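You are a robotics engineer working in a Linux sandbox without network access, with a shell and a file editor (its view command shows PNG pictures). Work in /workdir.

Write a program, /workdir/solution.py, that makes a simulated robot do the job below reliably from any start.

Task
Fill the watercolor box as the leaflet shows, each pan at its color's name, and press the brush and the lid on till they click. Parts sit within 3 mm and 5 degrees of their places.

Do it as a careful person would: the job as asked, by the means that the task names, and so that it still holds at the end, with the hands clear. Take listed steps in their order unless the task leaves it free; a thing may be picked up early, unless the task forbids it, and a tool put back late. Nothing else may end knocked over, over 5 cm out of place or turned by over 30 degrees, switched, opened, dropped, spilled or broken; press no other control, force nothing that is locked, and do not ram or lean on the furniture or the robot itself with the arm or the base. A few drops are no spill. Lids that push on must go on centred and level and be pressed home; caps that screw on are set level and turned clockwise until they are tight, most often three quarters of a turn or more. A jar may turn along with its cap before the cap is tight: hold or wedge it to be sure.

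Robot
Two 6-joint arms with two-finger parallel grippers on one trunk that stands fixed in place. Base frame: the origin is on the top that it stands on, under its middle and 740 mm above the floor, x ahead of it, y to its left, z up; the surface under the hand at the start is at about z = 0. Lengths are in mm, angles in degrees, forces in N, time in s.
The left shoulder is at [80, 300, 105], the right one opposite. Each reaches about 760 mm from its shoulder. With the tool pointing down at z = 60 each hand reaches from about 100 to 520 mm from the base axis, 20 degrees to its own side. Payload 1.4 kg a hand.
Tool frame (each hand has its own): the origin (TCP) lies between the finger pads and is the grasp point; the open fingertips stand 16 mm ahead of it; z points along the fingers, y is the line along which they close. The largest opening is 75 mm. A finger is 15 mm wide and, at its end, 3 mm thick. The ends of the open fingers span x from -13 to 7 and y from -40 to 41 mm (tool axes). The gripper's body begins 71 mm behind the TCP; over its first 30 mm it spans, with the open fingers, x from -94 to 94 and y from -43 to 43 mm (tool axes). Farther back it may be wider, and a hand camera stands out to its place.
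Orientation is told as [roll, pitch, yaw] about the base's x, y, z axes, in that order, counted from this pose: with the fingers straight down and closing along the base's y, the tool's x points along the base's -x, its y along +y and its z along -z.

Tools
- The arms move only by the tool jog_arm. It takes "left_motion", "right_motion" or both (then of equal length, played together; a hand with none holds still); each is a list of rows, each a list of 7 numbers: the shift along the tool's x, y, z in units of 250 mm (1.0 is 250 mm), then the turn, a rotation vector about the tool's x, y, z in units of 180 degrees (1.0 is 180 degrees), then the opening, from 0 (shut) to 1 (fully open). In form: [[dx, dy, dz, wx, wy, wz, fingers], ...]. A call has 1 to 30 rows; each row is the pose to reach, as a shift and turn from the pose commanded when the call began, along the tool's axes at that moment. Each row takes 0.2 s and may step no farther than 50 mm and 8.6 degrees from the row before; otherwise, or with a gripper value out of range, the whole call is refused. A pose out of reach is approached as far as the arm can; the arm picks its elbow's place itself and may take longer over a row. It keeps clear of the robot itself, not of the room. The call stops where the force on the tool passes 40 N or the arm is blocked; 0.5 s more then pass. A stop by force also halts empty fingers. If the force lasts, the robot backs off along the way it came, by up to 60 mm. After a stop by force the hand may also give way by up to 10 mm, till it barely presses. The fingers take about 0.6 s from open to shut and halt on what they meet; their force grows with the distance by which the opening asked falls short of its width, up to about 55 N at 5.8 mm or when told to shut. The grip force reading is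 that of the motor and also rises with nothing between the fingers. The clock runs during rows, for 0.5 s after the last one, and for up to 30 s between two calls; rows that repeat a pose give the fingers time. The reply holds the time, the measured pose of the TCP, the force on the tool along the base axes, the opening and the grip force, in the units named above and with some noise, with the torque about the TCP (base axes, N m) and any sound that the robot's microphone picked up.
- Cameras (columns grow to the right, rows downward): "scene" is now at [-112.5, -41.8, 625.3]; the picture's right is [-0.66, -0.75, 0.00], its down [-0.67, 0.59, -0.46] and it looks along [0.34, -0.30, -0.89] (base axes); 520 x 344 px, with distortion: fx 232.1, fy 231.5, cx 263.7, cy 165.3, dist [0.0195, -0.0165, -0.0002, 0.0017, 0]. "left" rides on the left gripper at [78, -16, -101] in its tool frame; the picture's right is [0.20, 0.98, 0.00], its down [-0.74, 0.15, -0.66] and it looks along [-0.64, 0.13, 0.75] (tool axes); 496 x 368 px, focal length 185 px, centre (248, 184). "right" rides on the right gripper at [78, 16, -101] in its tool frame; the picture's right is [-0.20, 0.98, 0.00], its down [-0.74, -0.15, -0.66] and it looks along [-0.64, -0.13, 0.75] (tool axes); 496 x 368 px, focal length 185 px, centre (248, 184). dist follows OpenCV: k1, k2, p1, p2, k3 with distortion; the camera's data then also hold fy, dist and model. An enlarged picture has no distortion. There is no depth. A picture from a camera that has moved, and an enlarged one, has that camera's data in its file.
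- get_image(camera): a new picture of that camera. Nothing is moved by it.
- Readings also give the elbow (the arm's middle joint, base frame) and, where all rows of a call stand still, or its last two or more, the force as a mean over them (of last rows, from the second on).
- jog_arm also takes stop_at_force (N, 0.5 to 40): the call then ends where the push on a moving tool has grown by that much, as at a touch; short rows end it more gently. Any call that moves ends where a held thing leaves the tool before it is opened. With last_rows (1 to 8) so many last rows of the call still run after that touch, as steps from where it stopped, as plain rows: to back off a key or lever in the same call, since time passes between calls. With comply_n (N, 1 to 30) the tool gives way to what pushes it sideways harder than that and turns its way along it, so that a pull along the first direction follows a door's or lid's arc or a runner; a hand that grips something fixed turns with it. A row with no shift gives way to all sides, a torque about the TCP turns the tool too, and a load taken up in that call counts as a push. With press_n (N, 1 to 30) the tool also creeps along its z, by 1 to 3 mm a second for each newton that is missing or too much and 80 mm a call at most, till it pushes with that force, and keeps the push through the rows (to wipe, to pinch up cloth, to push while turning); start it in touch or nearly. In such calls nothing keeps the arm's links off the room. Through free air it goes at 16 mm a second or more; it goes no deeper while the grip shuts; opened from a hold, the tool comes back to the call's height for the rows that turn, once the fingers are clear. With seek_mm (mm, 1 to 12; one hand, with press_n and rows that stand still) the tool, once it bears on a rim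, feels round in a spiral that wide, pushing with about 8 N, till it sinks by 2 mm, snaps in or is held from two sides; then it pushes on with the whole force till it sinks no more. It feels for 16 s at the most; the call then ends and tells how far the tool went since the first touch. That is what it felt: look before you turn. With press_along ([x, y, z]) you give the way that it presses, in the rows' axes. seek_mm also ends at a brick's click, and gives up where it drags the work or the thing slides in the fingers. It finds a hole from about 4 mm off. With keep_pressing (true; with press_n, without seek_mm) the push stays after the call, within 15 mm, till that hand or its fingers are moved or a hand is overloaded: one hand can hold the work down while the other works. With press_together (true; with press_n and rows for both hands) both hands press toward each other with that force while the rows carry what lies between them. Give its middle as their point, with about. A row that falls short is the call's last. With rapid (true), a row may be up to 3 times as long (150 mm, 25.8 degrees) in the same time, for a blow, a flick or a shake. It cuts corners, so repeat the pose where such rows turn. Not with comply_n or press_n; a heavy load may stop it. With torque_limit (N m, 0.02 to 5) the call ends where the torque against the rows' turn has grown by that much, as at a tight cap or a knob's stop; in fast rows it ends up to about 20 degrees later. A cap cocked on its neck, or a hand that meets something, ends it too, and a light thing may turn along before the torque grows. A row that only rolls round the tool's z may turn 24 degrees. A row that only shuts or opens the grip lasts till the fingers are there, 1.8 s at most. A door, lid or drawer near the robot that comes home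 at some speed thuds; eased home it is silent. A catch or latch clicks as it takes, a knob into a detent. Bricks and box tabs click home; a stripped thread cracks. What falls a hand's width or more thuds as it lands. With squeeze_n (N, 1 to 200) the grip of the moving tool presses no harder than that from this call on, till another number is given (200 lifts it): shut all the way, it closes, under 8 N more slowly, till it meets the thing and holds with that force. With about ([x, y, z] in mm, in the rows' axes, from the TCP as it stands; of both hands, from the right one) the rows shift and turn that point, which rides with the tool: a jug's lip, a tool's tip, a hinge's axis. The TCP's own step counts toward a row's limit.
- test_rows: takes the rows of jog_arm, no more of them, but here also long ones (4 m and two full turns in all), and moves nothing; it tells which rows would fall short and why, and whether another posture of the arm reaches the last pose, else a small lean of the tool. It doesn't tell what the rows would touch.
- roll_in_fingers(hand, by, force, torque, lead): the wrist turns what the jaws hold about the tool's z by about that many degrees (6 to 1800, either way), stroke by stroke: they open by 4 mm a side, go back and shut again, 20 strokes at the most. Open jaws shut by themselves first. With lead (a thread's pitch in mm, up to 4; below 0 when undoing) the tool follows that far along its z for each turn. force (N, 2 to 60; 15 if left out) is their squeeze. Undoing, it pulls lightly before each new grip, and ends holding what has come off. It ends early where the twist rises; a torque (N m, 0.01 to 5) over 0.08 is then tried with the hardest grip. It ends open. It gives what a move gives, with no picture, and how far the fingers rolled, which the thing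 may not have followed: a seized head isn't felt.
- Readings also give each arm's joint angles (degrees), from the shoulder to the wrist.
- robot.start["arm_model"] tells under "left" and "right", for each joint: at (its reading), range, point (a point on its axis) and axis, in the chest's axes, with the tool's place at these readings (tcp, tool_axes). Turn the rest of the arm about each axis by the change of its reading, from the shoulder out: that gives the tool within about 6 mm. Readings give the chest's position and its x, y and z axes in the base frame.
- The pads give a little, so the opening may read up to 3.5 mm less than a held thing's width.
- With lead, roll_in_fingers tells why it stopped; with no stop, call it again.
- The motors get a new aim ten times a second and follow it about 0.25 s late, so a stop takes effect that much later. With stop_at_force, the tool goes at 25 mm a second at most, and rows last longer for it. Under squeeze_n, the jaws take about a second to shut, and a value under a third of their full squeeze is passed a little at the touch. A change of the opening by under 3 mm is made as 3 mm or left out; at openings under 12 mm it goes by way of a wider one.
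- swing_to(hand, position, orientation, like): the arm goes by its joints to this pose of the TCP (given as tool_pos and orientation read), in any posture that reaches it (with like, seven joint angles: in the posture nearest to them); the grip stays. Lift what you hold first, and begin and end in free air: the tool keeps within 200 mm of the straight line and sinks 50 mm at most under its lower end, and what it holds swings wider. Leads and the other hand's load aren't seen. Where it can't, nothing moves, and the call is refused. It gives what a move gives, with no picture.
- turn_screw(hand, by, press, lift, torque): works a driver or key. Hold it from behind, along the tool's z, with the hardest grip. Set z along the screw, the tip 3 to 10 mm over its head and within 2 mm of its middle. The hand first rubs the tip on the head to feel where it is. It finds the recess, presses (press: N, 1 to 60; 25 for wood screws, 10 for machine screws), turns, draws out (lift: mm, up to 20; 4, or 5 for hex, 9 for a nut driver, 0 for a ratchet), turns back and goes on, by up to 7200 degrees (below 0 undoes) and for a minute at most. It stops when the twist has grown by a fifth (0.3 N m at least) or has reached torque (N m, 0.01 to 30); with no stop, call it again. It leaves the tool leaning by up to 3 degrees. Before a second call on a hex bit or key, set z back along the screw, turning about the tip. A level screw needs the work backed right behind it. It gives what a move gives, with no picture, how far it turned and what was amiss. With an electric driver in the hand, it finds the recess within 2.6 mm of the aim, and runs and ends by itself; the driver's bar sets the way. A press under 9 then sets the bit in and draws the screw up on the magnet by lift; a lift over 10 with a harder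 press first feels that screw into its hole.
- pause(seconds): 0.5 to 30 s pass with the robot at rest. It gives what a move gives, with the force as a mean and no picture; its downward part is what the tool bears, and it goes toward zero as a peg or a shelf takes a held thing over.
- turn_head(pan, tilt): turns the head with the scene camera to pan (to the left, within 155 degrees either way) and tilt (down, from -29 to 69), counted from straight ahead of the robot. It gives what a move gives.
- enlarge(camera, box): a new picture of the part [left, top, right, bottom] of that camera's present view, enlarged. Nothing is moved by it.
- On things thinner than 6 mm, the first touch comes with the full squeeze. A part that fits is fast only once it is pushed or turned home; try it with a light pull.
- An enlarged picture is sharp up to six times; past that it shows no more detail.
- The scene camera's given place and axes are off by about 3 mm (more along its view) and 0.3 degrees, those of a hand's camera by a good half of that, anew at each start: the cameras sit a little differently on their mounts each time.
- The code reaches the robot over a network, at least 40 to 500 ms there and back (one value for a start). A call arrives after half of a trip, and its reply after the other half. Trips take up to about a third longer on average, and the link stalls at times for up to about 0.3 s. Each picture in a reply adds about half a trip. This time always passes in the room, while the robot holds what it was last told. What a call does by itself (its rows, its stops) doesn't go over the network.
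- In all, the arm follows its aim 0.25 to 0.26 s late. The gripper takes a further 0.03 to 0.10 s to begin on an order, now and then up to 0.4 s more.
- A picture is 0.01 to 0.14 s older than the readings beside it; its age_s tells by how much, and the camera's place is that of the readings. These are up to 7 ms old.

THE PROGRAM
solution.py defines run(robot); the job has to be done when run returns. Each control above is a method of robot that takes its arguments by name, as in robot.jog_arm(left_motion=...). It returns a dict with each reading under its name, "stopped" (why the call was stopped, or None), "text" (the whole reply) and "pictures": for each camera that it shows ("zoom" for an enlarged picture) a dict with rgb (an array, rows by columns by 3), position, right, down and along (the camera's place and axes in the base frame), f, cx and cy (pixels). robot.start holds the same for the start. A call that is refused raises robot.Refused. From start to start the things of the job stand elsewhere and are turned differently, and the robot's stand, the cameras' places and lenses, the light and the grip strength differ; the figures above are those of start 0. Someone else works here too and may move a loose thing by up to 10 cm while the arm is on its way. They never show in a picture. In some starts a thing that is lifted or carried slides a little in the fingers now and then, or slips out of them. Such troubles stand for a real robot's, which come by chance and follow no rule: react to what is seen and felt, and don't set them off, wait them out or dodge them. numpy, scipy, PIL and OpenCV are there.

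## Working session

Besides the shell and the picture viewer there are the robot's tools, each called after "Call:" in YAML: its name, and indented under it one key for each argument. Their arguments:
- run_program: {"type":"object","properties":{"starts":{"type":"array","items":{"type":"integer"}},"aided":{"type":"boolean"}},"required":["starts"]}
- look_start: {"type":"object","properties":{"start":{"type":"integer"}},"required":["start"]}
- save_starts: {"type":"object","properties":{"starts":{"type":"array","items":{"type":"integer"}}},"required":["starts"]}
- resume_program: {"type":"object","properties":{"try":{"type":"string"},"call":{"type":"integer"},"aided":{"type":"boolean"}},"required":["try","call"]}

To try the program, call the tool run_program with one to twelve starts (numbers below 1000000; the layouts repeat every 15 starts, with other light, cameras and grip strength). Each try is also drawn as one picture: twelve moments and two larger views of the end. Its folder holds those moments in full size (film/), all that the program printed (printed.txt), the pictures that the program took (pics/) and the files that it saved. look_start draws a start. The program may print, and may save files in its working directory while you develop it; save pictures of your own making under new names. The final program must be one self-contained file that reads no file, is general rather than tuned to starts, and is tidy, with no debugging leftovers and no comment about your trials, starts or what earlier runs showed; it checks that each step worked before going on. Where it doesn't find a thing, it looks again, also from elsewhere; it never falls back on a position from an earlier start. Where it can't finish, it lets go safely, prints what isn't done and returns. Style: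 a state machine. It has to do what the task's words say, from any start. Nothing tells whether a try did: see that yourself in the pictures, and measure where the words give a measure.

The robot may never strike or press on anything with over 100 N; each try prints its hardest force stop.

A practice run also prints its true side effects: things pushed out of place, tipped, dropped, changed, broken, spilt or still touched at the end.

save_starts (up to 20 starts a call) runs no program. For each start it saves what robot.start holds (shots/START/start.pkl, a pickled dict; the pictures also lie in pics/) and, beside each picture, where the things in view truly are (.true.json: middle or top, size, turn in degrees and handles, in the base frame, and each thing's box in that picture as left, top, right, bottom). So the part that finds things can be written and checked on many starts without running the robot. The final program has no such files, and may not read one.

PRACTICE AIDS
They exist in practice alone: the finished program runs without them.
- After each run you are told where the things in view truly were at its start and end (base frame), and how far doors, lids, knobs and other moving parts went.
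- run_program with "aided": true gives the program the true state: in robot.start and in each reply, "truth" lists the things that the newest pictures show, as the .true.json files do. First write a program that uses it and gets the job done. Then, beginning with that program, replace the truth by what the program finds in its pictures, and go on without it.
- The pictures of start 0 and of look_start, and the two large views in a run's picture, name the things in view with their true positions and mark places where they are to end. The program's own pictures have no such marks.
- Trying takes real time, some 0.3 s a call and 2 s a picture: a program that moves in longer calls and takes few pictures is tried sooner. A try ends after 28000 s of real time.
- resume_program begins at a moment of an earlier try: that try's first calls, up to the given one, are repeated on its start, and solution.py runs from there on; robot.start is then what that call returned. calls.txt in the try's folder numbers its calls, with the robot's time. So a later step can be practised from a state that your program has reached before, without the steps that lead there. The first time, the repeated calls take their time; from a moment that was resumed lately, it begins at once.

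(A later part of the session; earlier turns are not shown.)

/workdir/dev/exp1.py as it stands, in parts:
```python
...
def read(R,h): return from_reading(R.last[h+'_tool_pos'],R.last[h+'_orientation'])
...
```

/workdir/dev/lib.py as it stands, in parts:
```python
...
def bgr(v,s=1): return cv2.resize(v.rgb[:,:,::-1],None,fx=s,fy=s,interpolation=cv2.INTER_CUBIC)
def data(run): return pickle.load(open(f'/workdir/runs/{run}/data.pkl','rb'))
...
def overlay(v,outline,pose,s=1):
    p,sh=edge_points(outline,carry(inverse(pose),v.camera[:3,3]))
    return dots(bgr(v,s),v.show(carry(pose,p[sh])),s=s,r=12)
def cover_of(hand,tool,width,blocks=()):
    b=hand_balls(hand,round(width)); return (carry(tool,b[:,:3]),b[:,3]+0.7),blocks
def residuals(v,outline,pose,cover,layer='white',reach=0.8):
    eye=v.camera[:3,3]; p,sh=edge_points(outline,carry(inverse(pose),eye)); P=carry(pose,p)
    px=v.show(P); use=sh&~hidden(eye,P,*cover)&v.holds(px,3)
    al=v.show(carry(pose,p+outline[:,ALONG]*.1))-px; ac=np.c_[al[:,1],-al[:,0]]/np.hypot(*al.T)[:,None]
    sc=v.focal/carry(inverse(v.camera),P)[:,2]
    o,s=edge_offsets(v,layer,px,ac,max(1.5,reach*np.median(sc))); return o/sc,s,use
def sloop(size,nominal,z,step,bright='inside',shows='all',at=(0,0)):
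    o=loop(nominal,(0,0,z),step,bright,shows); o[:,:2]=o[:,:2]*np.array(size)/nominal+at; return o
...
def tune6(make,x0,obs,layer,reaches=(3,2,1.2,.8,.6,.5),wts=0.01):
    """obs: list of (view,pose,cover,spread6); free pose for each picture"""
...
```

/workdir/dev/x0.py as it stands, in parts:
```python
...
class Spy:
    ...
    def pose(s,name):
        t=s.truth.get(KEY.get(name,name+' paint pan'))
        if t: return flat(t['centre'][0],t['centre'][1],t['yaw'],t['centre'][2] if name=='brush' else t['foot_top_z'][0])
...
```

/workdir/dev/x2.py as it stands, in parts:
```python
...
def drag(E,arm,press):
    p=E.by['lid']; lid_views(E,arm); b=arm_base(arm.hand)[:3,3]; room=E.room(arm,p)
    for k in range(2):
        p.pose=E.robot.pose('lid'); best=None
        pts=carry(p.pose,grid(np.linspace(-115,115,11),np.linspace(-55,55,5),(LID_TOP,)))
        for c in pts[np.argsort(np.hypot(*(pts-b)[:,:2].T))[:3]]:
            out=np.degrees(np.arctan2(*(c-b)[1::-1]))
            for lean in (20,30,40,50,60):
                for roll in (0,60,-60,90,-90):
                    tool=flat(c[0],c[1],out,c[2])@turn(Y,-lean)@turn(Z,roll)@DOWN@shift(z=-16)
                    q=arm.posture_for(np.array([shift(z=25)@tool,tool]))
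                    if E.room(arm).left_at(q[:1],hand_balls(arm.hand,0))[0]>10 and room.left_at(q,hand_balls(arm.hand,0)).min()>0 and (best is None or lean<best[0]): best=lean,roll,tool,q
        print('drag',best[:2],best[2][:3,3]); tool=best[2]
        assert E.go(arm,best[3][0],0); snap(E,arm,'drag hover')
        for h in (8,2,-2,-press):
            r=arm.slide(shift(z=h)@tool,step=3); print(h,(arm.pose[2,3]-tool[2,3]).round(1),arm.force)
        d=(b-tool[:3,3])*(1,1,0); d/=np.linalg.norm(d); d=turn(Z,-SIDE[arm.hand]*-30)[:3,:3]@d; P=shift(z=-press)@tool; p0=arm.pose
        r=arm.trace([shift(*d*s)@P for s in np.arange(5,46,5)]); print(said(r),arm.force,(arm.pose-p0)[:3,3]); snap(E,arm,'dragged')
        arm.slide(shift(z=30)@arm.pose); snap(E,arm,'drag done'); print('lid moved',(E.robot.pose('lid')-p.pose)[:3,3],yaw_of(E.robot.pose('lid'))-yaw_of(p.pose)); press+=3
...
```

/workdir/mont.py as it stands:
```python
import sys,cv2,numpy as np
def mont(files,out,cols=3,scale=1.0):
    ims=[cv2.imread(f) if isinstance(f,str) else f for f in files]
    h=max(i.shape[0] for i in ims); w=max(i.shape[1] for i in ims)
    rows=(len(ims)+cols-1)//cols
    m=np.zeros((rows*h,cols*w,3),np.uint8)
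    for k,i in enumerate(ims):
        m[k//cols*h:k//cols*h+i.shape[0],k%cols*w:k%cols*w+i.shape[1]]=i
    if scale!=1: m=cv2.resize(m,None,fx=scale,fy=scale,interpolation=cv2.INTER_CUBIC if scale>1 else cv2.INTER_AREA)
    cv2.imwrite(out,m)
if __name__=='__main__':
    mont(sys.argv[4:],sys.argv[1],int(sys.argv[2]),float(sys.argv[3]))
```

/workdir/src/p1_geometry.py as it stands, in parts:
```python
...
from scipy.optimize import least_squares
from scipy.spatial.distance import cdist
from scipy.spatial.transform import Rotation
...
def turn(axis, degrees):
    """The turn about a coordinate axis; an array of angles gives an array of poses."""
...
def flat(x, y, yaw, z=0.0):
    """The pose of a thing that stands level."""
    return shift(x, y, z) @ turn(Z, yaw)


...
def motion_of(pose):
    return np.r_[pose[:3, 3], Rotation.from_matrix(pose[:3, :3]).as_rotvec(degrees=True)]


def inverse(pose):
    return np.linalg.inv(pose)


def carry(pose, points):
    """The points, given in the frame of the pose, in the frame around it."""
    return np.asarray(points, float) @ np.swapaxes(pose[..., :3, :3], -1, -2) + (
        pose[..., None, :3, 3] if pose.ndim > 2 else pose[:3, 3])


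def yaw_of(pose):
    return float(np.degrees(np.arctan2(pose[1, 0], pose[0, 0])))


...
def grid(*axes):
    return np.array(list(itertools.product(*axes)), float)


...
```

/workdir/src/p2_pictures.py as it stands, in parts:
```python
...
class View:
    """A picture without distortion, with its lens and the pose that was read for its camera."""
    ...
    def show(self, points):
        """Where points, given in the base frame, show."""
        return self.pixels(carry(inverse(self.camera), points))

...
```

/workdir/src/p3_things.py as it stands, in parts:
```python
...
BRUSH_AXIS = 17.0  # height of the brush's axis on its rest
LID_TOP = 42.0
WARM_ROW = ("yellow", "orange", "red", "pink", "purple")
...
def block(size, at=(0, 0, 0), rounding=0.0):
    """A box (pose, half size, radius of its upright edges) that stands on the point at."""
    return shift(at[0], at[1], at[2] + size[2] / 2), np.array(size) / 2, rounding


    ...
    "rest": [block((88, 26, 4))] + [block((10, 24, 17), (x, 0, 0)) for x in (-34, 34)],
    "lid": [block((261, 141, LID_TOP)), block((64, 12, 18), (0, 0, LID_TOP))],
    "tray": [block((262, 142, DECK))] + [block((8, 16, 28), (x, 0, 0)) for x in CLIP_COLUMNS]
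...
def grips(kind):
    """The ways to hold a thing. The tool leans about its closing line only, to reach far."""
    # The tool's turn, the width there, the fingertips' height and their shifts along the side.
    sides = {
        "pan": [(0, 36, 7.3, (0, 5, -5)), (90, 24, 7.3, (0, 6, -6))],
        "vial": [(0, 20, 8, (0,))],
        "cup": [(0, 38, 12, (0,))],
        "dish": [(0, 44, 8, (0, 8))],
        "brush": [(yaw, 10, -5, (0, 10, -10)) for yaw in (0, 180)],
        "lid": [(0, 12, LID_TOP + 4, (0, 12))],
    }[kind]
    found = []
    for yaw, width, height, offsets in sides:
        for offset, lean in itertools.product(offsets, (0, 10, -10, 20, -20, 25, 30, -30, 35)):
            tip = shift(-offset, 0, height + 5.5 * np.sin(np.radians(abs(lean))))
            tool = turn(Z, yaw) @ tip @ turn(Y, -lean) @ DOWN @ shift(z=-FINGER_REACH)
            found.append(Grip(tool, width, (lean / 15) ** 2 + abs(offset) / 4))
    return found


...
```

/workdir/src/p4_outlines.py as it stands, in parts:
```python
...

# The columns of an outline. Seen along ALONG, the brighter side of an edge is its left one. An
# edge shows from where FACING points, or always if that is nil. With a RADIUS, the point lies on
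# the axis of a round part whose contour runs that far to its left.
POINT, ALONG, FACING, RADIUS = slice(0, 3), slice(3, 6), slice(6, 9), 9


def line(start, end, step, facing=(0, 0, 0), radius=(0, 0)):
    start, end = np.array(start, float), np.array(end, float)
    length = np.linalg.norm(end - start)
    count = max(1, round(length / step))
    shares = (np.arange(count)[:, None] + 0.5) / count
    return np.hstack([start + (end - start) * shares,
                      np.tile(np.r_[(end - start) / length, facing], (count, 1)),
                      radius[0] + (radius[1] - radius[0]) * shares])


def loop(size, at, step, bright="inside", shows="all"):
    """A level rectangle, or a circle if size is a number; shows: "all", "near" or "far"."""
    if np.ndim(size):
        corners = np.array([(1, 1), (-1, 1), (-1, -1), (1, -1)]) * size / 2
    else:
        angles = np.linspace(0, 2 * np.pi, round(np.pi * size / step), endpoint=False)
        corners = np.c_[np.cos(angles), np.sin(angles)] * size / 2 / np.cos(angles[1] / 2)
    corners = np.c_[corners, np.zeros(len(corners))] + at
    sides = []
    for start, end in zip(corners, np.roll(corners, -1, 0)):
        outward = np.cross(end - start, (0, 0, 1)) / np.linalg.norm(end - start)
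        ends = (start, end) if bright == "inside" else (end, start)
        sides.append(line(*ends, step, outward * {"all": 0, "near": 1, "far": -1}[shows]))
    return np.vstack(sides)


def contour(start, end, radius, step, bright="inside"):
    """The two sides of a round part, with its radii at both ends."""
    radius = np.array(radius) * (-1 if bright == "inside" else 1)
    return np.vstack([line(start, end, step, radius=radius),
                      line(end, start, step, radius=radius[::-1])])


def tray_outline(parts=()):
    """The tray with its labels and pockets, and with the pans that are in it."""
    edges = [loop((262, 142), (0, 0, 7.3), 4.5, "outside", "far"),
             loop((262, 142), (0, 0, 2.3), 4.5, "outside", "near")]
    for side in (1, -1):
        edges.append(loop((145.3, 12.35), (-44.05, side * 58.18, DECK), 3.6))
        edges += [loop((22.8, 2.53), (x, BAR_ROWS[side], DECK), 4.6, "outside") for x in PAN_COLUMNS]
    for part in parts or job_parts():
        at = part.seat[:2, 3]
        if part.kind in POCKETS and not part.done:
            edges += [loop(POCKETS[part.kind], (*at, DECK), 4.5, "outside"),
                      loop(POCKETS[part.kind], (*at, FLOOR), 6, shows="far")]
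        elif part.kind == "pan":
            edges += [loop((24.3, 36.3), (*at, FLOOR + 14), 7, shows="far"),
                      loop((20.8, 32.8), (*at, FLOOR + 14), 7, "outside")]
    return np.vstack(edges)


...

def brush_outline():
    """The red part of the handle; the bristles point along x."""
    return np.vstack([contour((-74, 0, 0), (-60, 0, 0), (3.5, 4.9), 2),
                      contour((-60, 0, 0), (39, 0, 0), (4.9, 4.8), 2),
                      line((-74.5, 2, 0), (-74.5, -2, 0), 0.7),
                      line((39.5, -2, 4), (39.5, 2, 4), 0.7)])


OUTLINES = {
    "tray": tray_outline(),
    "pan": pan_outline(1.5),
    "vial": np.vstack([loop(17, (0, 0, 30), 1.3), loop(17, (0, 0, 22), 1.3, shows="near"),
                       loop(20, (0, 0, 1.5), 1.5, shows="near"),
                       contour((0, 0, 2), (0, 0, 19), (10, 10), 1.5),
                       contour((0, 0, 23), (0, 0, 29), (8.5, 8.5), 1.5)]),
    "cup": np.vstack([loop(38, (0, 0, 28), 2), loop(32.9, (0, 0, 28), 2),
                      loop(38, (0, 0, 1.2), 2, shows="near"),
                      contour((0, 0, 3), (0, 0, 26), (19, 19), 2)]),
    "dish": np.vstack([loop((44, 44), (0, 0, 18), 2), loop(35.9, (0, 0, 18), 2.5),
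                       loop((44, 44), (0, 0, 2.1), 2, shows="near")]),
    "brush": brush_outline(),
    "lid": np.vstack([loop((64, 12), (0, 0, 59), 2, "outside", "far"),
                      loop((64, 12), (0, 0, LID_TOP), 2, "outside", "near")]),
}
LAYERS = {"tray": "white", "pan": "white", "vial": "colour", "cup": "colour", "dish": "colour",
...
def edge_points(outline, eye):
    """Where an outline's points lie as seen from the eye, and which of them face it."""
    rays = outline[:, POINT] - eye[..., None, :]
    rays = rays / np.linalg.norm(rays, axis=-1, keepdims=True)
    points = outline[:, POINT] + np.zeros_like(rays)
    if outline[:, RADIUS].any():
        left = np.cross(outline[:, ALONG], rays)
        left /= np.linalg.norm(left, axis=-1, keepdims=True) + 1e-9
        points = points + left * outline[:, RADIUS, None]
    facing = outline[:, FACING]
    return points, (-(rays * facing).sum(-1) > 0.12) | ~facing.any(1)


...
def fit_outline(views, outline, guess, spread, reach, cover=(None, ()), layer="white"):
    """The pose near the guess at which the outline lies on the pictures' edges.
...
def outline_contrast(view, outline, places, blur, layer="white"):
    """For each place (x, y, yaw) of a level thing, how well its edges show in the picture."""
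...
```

View /workdir/pics/m.png

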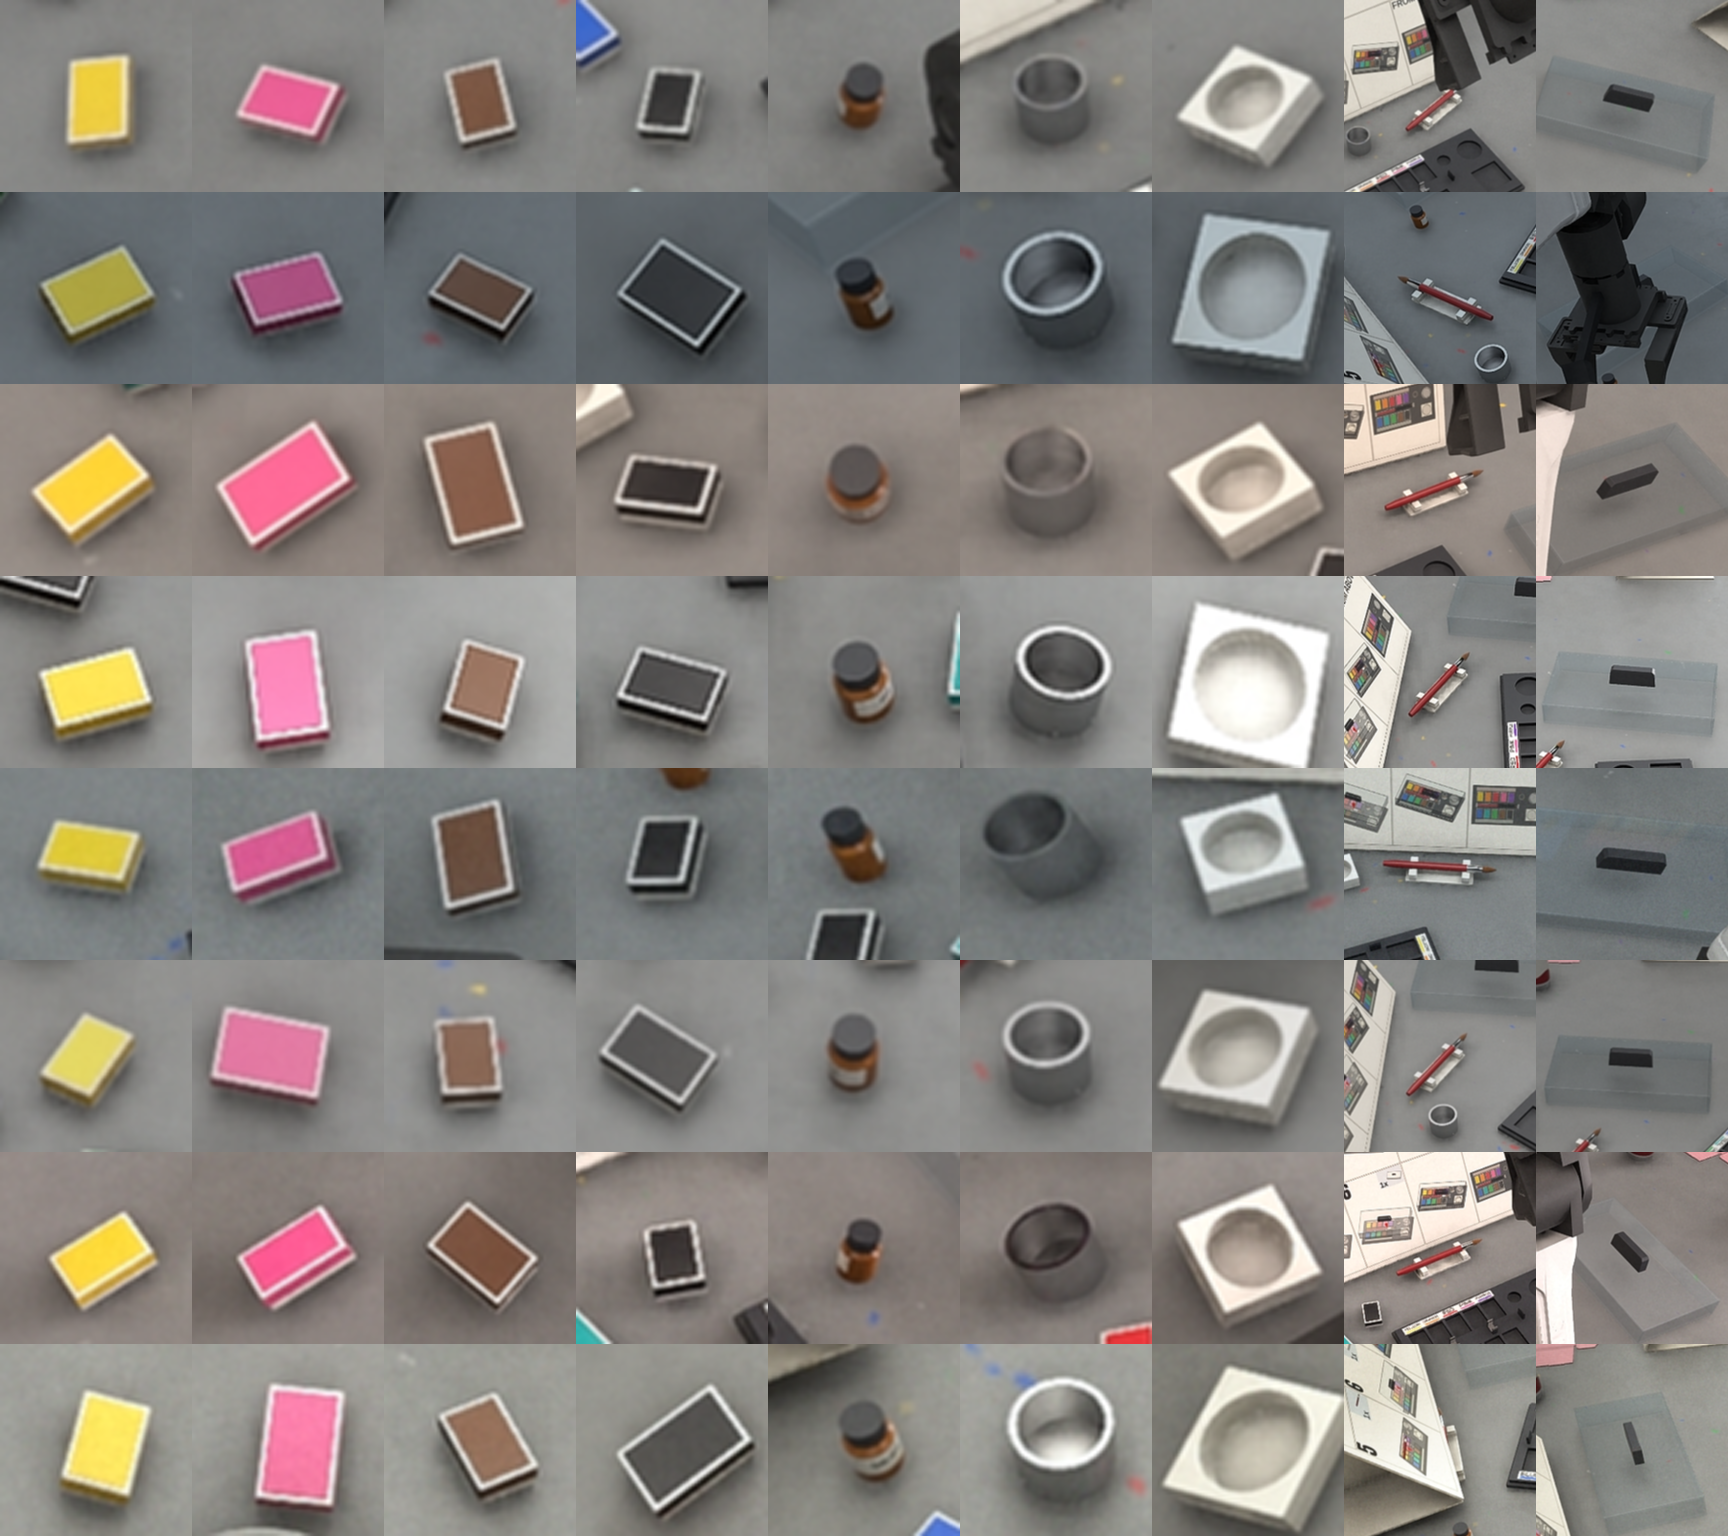

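```bash
cd /workdir/dev; cat > t.py <<'EOF'
from lib import *
def make(x): return np.vstack([sloop(x[0:2],(64,14),x[2],1.5,'outside','far'),sloop(x[3:5],(64,14),x[5],1.5,'outside','near')])
x0=np.array([64,14,60,62,12,40.])
obs=[]
for run,hand in (('011_start3','right'),('011_start9','right'),('011_start5','left')):
    D=[d for d in data(run) if d[0]=='snap']
    for d in D:
        v=View(*d[1])
        if d[2]=='lid done': break
        if d[2] in('lid view','lid hover') and (v.focal>300 or d[2]=='lid hover'):
            p=d[5]['lid']; pl=grid(np.arange(-20,20.1,1.5),np.arange(-20,20.1,1.5),(-3,-1.5,0,1.5,3))+(*p[:2,3],yaw_of(p))
            g=flat(*pl[outline_contrast(v,make(x0)[::2],pl,2.5).argmax()]); obs.append((v,g,cover_of(hand,d[3],d[4]),(10,10,3,1,1,3)))
x,P=tune6(make,x0,obs,'white',wts=np.array([.01,.01,30,.01,.01,.01]))
ims=[]
for o,p in zip(obs,P):
    im=overlay(o[0],make(x),p,2); u=o[0].show(carry(p,(0,0,50)))*2; ims.append(cv2.getRectSubPix(im,(560,560),tuple(map(float,u))))
mont(ims[:12],'/workdir/pics/m.png',4,0.8)
EOF
python3 t.py
```

```text
12 972 0.04 [63.2  14.72 60.   61.01 11.74 35.84]
[[-0.4 -0.5  0.1  0.1  0.3 -0. ]
 [-0.   0.5  0.4  0.2  0.2 -1.3]
 [-0.2  0.   0.4 -0.  -0.  -3. ]
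 [-2.2 -2.9  0.1  0.1  0.  -1.1]
 [-1.1  1.  -0.5  0.2 -0.   0.1]
 [-1.9  0.5  0.   0.3 -0.2 -1.4]
 [-0.6  0.4 -0.6  0.1 -0.2 -0.1]
 [-1.3 -1.1  0.5  0.   0.   0.4]
 [ 2.1 -1.1  0.1 -0.2  0.2 -0.6]
 [-0.2 -0.5 -0.2  0.1  0.3 -0.4]
 [-2.4 -0.1  0.6  0.1  0.3  0.9]
 [-0.6 -0.8  0.1  0.  -0.  -2. ]]
```

View /workdir/pics/m.png

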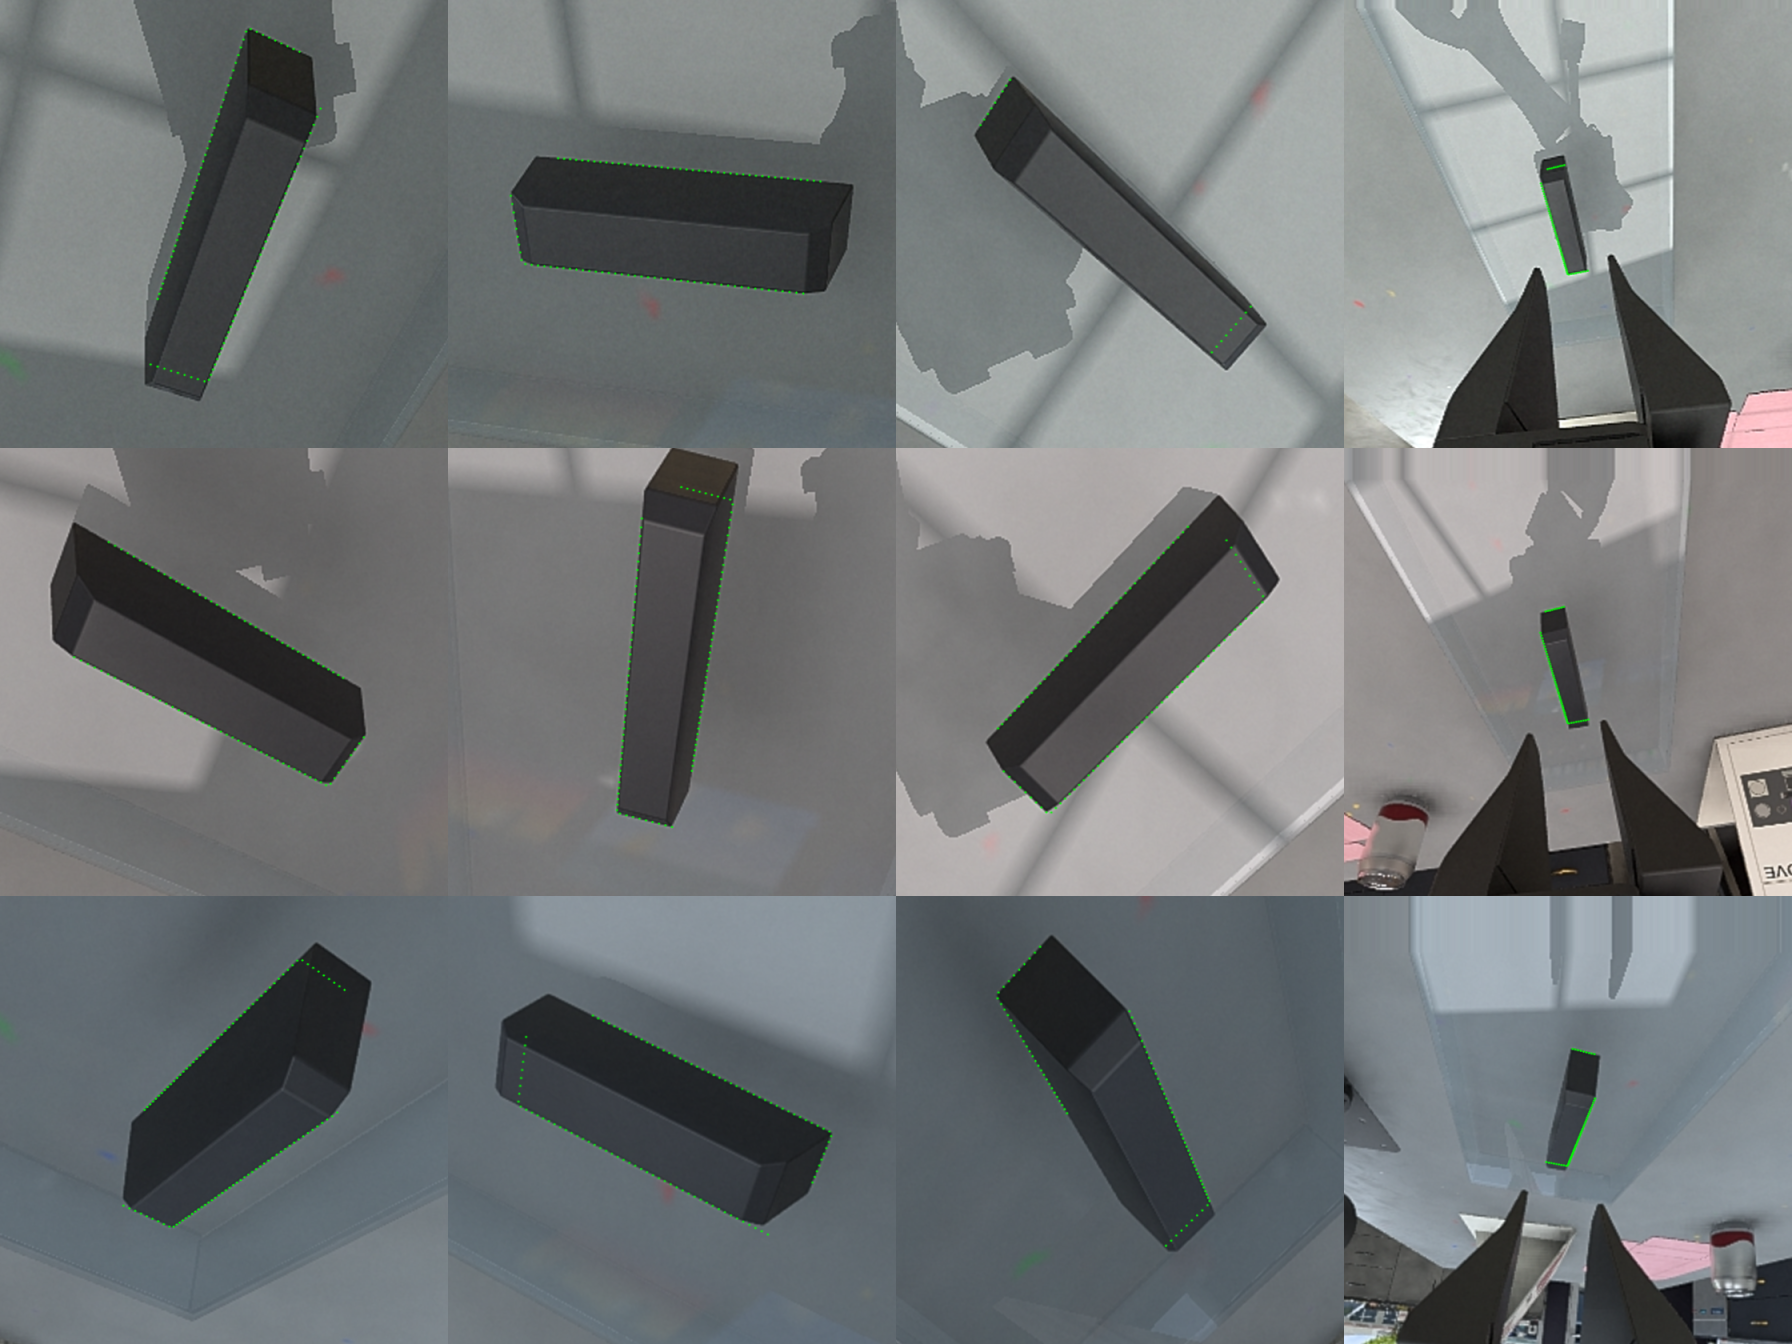

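```bash
cd /workdir/dev; python3 - <<'EOF'
f='/workdir/src/p4_outlines.py'; s=open(f).read()
old=s[s.index('# The columns of an outline.'):s.index('def loop(')]
new='''# The columns of an outline. Seen along ALONG, the brighter side of an edge is its left one. An
# edge shows from where FACING points and BEHIND does not; either may be nil. With a RADIUS, the
# point lies on the axis of a round part whose contour runs that far to its left.
POINT, ALONG, FACING, BEHIND, RADIUS = slice(0, 3), slice(3, 6), slice(6, 9), slice(9, 12), 12


def line(start, end, step, facing=(0, 0, 0), behind=(0, 0, 0), radius=(0, 0)):
    start, end = np.array(start, float), np.array(end, float)
    length = np.linalg.norm(end - start)
    count = max(1, round(length / step))
    shares = (np.arange(count)[:, None] + 0.5) / count
    return np.hstack([start + (end - start) * shares,
                      np.tile(np.r_[(end - start) / length, facing, behind], (count, 1)),
                      radius[0] + (radius[1] - radius[0]) * shares])


'''
s=s.replace(old,new)
s=s.replace('''def tray_outline(''','''def silhouette(corners, step):
    """The edges that part a dark convex body from what is behind it."""
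    hull, edges = ConvexHull(corners), []
    for face, plane, neighbours in zip(hull.simplices, hull.equations, hull.neighbors):
        for i, neighbour in enumerate(neighbours):
            inside, start, end = hull.points[np.roll(face, -i)]
            normal, beyond = plane[:3], hull.equations[neighbour, :3]
            if np.cross(end - start, inside - start) @ normal > 0:
                start, end = end, start
            if normal @ beyond < 0.99:
                edges.append(line(start, end, step, normal, beyond))
    return np.vstack(edges)


def tray_outline(''')
s=s.replace('''    facing = outline[:, FACING]
    return points, (-(rays * facing).sum(-1) > 0.12) | ~facing.any(1)
''','''    facing, behind = (-(rays * outline[:, side]).sum(-1) for side in (FACING, BEHIND))
    shown = np.where(outline[:, BEHIND].any(1), (facing > 0) & (behind <= 0), facing > 0.12)
    return points, shown | ~outline[:, FACING].any(1)
''')
open(f,'w').write(s)
f='/workdir/src/p1_geometry.py'; s=open(f).read()
s=s.replace('from scipy.spatial.distance','from scipy.spatial import ConvexHull\nfrom scipy.spatial.distance'); open(f,'w').write(s)
EOF
cat > t.py <<'EOF'
from lib import *
def corners(x): return np.array([(sx*a,sy*x[0]/2,z) for a,z in ((x[1],x[2]),(x[1],x[3]),(x[4],x[5])) for sx in(1,-1) for sy in (1,-1)])
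x0=np.array([14,35,38,56,31,60.]); O0=silhouette(corners(x0),1.5); C0=corners(x0)
def make(x):
    O=O0.copy(); z=O0[:,2]; hw0=np.interp(z,[38,56,60],[35,35,31]); O[:,2]=np.interp(z,[38,56,60],x[[2,3,5]]); O[:,0]*=np.interp(z,[38,56,60],x[[1,1,4]])/hw0; O[:,1]*=x[0]/14; return O
obs=[]
for run,hand in (('011_start3','right'),('011_start9','right'),('011_start5','left')):
    D=[d for d in data(run) if d[0]=='snap']
    for d in D:
        v=View(*d[1])
        if d[2]=='lid done': break
        if d[2] in('lid view','lid hover') and (v.focal>300 or d[2]=='lid hover'):
            p=d[5]['lid']; pl=grid(np.arange(-20,20.1,1.5),np.arange(-20,20.1,1.5),(-3,-1.5,0,1.5,3))+(*p[:2,3],yaw_of(p))
            g=flat(*pl[outline_contrast(v,make(x0)[::2],pl,2.5).argmax()]); obs.append((v,g,cover_of(hand,d[3],d[4]),(10,10,3,1,1,3)))
x,P=tune6(make,x0,obs,'white',wts=np.array([.01,.01,.01,.01,.01,30]))
ims=[]
for o,p in zip(obs,P):
    im=overlay(o[0],make(x),p,2); u=o[0].show(carry(p,(0,0,50)))*2; ims.append(cv2.getRectSubPix(im,(560,560),tuple(map(float,u))))
mont(ims[:8],'/workdir/pics/m.png',4,0.7)
EOF
python3 t.py
```

```text
12 1696 0.09 [13.3  35.66 36.3  55.26 32.02 60.  ]
[[ 0.4  0.2  1.2 -0.2 -0.9  0.2]
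 [-1.3 -0.  -0.9  1.   1.6 -0.4]
 [-0.8 -0.   0.1 -0.8  0.  -0.1]
 [ 0.9 -2.6 -0.2 -0.3 -1.2  1.4]
 [ 0.2 -0.1 -0.4 -0.2  0.8  1.9]
 [ 1.3 -0.2  2.   0.8 -1.9 -0.2]
 [ 0.4 -0.1 -6.  -1.9 -0.1 -0.1]
 [-1.8 -1.   0.4  0.9  0.   1.7]
 [ 0.   0.2  0.4  0.3 -0.4  1.4]
 [-1.1 -0.6 -0.6  0.7  0.5  1.1]
 [ 0.  -0.3  1.5 -0.1  0.1 -0.6]
 [ 0.5 -1.2  0.7 -0.3  0.6 -0.8]]
```

View /workdir/pics/m.png

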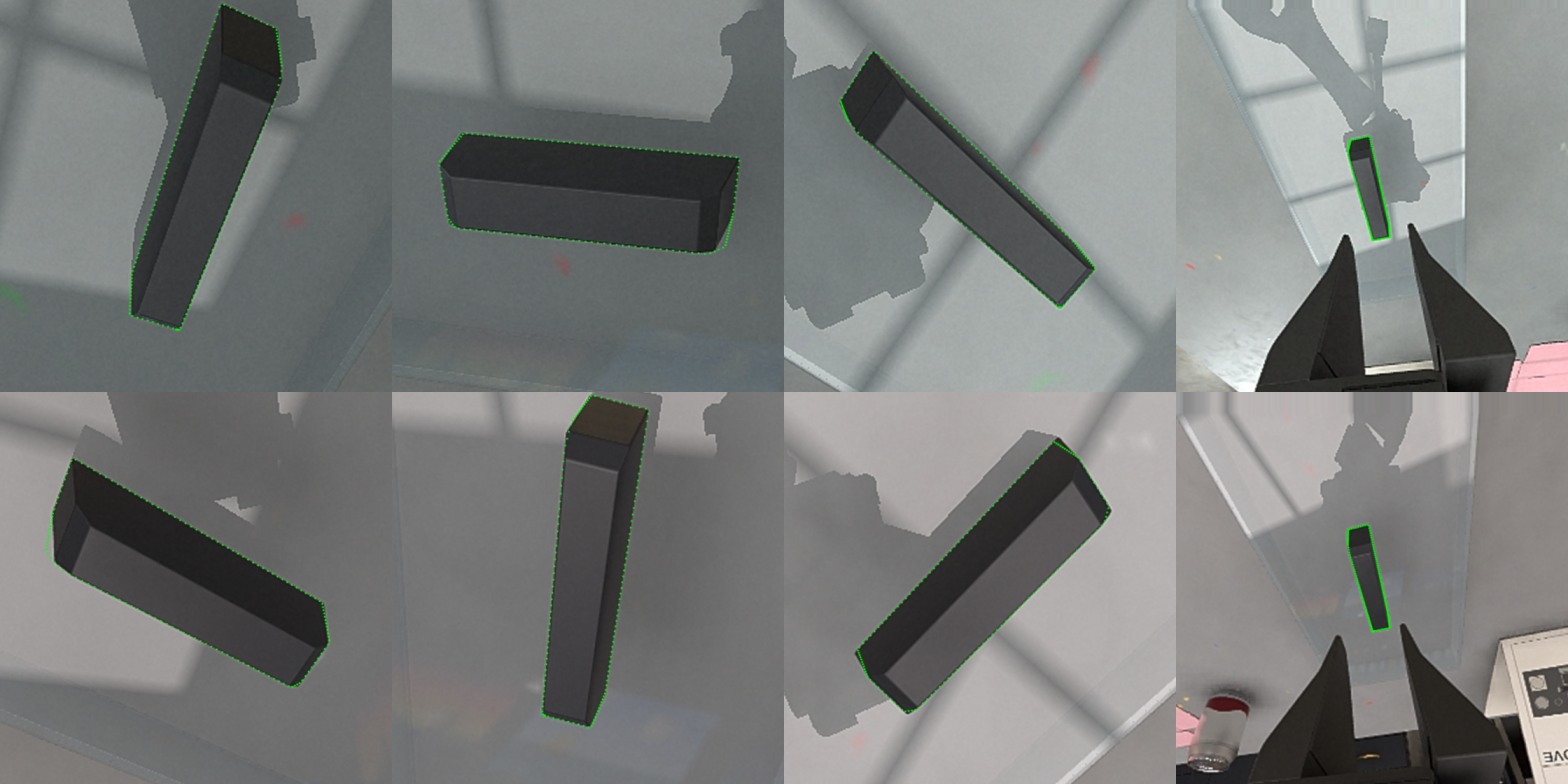

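```bash
cd /workdir/dev; python3 - <<'EOF'
s=open('t.py').read()
a=s.index('def corners'); b=s.index('obs=[]')
s=s[:a]+'''def corners(x): return np.array([(sx*a,sy*x[0]/2,z) for a,z in x[1:].reshape(3,2) for sx in(1,-1) for sy in (1,-1)])
x0=np.array([13.6,36,38,35,53,31,60.]); O0=silhouette(corners(x0),1.5)
def make(x):
    O=O0.copy(); z=O0[:,2]; Z0=x0[2::2]; O[:,2]=np.interp(z,Z0,x[2::2]); O[:,0]*=np.interp(z,Z0,x[1::2])/np.interp(z,Z0,x0[1::2]); O[:,1]*=x[0]/x0[0]; return O
'''+s[b:]
s=s.replace("x,P=tune6(make,x0,obs,'white',wts=np.array([.01,.01,.01,.01,.01,30]))","""for k in range(2):
    x,P=tune6(make,x0,obs,'white',wts=np.array([.01]*6+[30])); x0=x; O0=silhouette(corners(x0),1.5)""")
open('t.py','w').write(s)
EOF
python3 t.py | grep -v '^ \['; cp /workdir/pics/m.png /workdir/pics/m1.png
cat > t2.py <<'EOF'
from lib import *
ims=[]
for run,hand in (('011_start3','right'),('011_start9','right'),('011_start5','left')):
    for d in data(run):
        if d[0]=='brush': ims.append(bgr(View(*d[1][0])))
        if d[0]=='snap' and d[2]=='brush done': ims.append(bgr(View(*d[1])))
    H=[d for d in data(run) if d[0]=='held' and d[2]=='brush']; T=[d for d in data(run) if d[0]=='tray']
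    ims.append(bgr(View(*H[0][1]))); ims.append(bgr(View(*T[5][1])))
mont(ims,'/workdir/pics/m.png',4,1)
EOF
python3 t2.py
```

```text
12 1712 0.09 [13.49 35.92 36.96 34.22 57.03 32.48 60.  ]
[[-0.1  0.1 -0.6  0.1  0.8  1.4]
12 1741 0.08 [13.57 35.9  37.09 34.1  57.41 32.62 60.  ]
[[ 0.1 -0.  -0.7 -0.1  0.6  1.4]
```

View /workdir/pics/m.png

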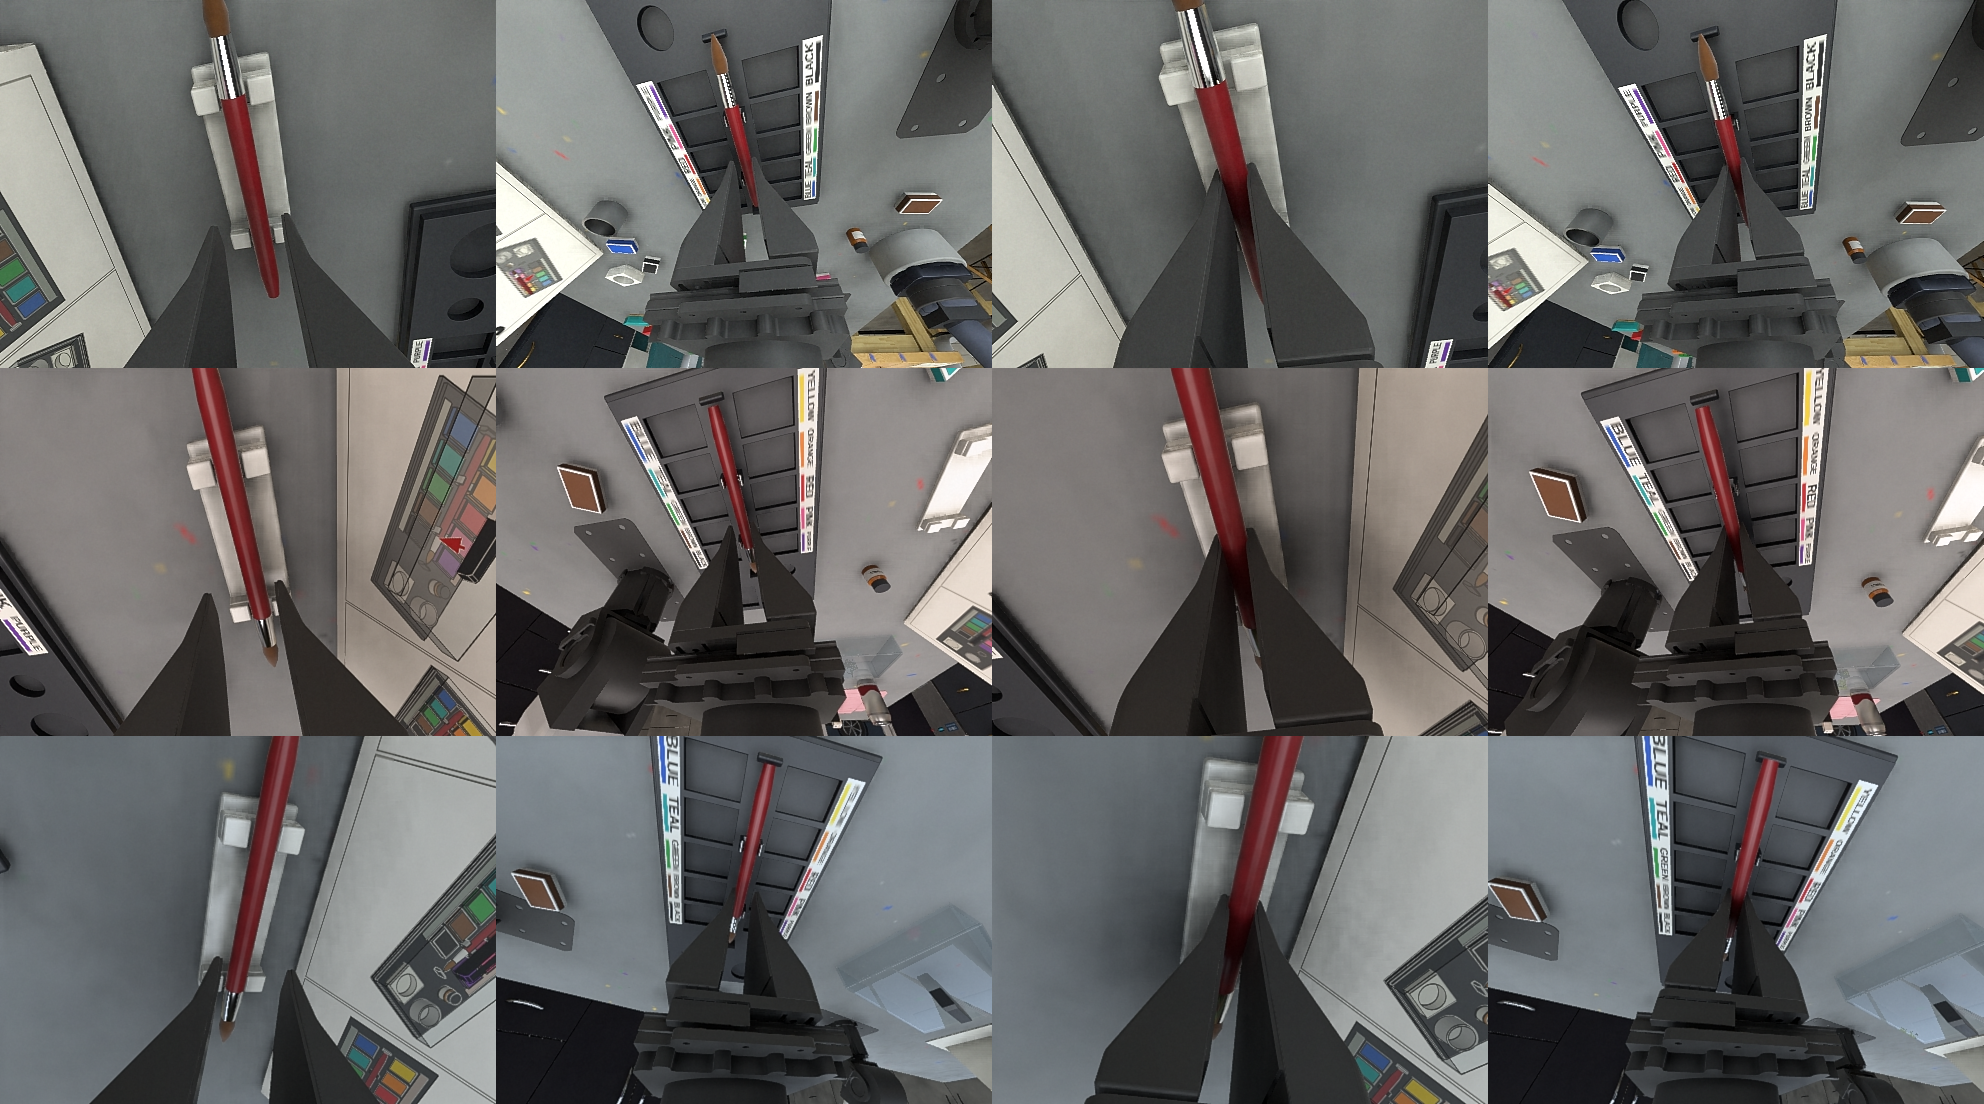

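```bash
cd /workdir/dev; python3 - <<'EOF'
f='/workdir/src/p4_outlines.py'; s=open(f).read()
old=s[s.index('def brush_outline'):s.index('OUTLINES = {')]
new='''def brush_outline():
    """The red handle and the brown bristles, which point along x."""
    edges = [contour((0, 0, start), (0, 0, end), radii, 2.5) for start, end, *radii in (
        (-74, -66, 3.45, 4.5), (-66, -56, 4.5, 5), (-56, 36, 5, 5), (60, 65, 4.2, 4.1))]
    edges += [contour((0, 0, 66), (0, 0, 74), (3.9, 1), 1),
              loop(10, (0, 0, 36.7), 0.8, "outside", "near"),
              loop(8.4, (0, 0, 58.5), 0.8, shows="near")]
    angles = np.radians(np.arange(0, 360, 10))
    butt = silhouette([(radius * np.cos(angle), radius * np.sin(angle), z)
                       for z, radius in ((-75, 3.3), (-66, 4.5)) for angle in angles], 9)
    butt[:, ALONG] *= -1
    return moved(np.vstack(edges + [butt[butt[:, 2] < -74.9]]), turn(Y, 90))


def handle_outline(step):
    profile = ((35.9, LID_TOP - 0.8), (34.3, 56.5), (32.2, 60))
    return silhouette([(end * x, side * 6.8, z) for x, z in profile
                       for end in (1, -1) for side in (1, -1)], step)


'''
s=s.replace(old,new)
s=s.replace('''    "lid": np.vstack([loop((64, 12), (0, 0, 59), 2, "outside", "far"),
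                      loop((64, 12), (0, 0, LID_TOP), 2, "outside", "near")]),
''','''    "lid": handle_outline(2),
''')
s=s.replace('''def tray_outline(''','''def moved(outline, pose):
    outline = outline.copy()
    outline[:, :RADIUS] = (outline[:, :RADIUS].reshape(-1, 4, 3) @ pose[:3, :3].T).reshape(-1, 12)
    outline[:, POINT] += pose[:3, 3]
    return outline


def tray_outline(''')
open(f,'w').write(s)
f='/workdir/src/p3_things.py'; s=open(f).read()
s=s.replace('LID_TOP = 42.0','LID_TOP = 38.0').replace('block((64, 12, 18), (0, 0, LID_TOP))','block((70, 14, 22), (0, 0, LID_TOP))').replace('"lid": [(0, 12, LID_TOP + 4, (0, 12))]','"lid": [(0, 14, LID_TOP + 6, (0, 12))]')
open(f,'w').write(s)
EOF
cat > t2.py <<'EOF'
from lib import *
ims=[]; O=OUTLINES['brush']
G=[(-76,-74.5),(-74.5,-66),(-66,-56),(-56,36),(36.5,37),(58,59),(59,65),(65,75)]
for run,hand in (('011_start3','right'),('011_start9','right'),('011_start5','left')):
    for d in data(run):
        if d[0]=='snap' and d[2] in('brush done','brush in'):
            v=View(*d[1]); cov=cover_of(hand,d[3],d[4])
            T=fit_outline([v],OUTLINES['tray'],d[5]['tray'],(10,10,5,2,2,2),6,cov); rel=inverse(d[5]['tray'])@d[5]['brush']; 
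            zt=[t for t in [rel[2,3]]][0]; g=T.pose@rel
            f=fit_outline([v],O,g,(3,1,.3,.01,1.5,1),2.5,cov,'red'); o,s,u=residuals(v,O,f.pose,cov,'red'); u&=s>.1
            print(run,d[2],'%.2f %.2f'%(T.share,f.share),rel[:3,3].round(1),motion_of(inverse(T.pose)@f.pose).round(1),f.spread[0].round(2),[round(float(np.median(o[u&(O[:,0]>a)&(O[:,0]<b)])),1) if (u&(O[:,0]>a)&(O[:,0]<b)).any() else None for a,b in G])
            if d[2]=='brush done': ims.append(overlay(v,O,f.pose,4)[:900,650:1350])
mont(ims,'/workdir/pics/m.png',3,0.8)
EOF
python3 t2.py
```

```text
011_start3 brush in 0.92 0.58 [-31.1   0.3  25. ] [-33.4   0.2  25.    0.   -0.5   0.7] 0.47 [None, None, None, 0.3, -0.1, 0.7, 0.2, -0.1]
011_start3 brush done 0.92 0.81 [-31.1   0.3  25. ] [-33.2  -0.1  25.   -0.   -0.4   0.6] 0.41 [1.6, -0.6, 0.1, 0.1, -0.1, 0.3, 0.4, -0.1]
011_start9 brush in 0.91 0.77 [-36.    0.3  22. ] [-35.9   0.7  21.8   0.    0.3   0.4] 0.07 [0.0, 0.2, 0.3, 0.2, 0.3, None, None, None]
011_start9 brush done 0.91 0.69 [-36.    0.3  23. ] [-35.8   0.2  22.8  -0.    2.1   0.2] 0.09 [0.1, 0.3, 0.3, 0.3, 0.2, -1.5, 0.2, -0.4]
011_start5 brush in 0.90 0.81 [-37.3   1.1  24. ] [-38.    0.8  23.9  -0.   -1.1  -0.6] 0.08 [0.0, -0.0, -0.0, 0.1, None, None, None, None]
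011_start5 brush done 0.91 0.84 [-37.3   1.1  22. ] [-37.8   0.6  21.8  -0.   -0.3  -0.1] 0.1 [0.0, 0.2, 0.2, 0.1, 0.2, -1.1, -0.1, -0.8]
```

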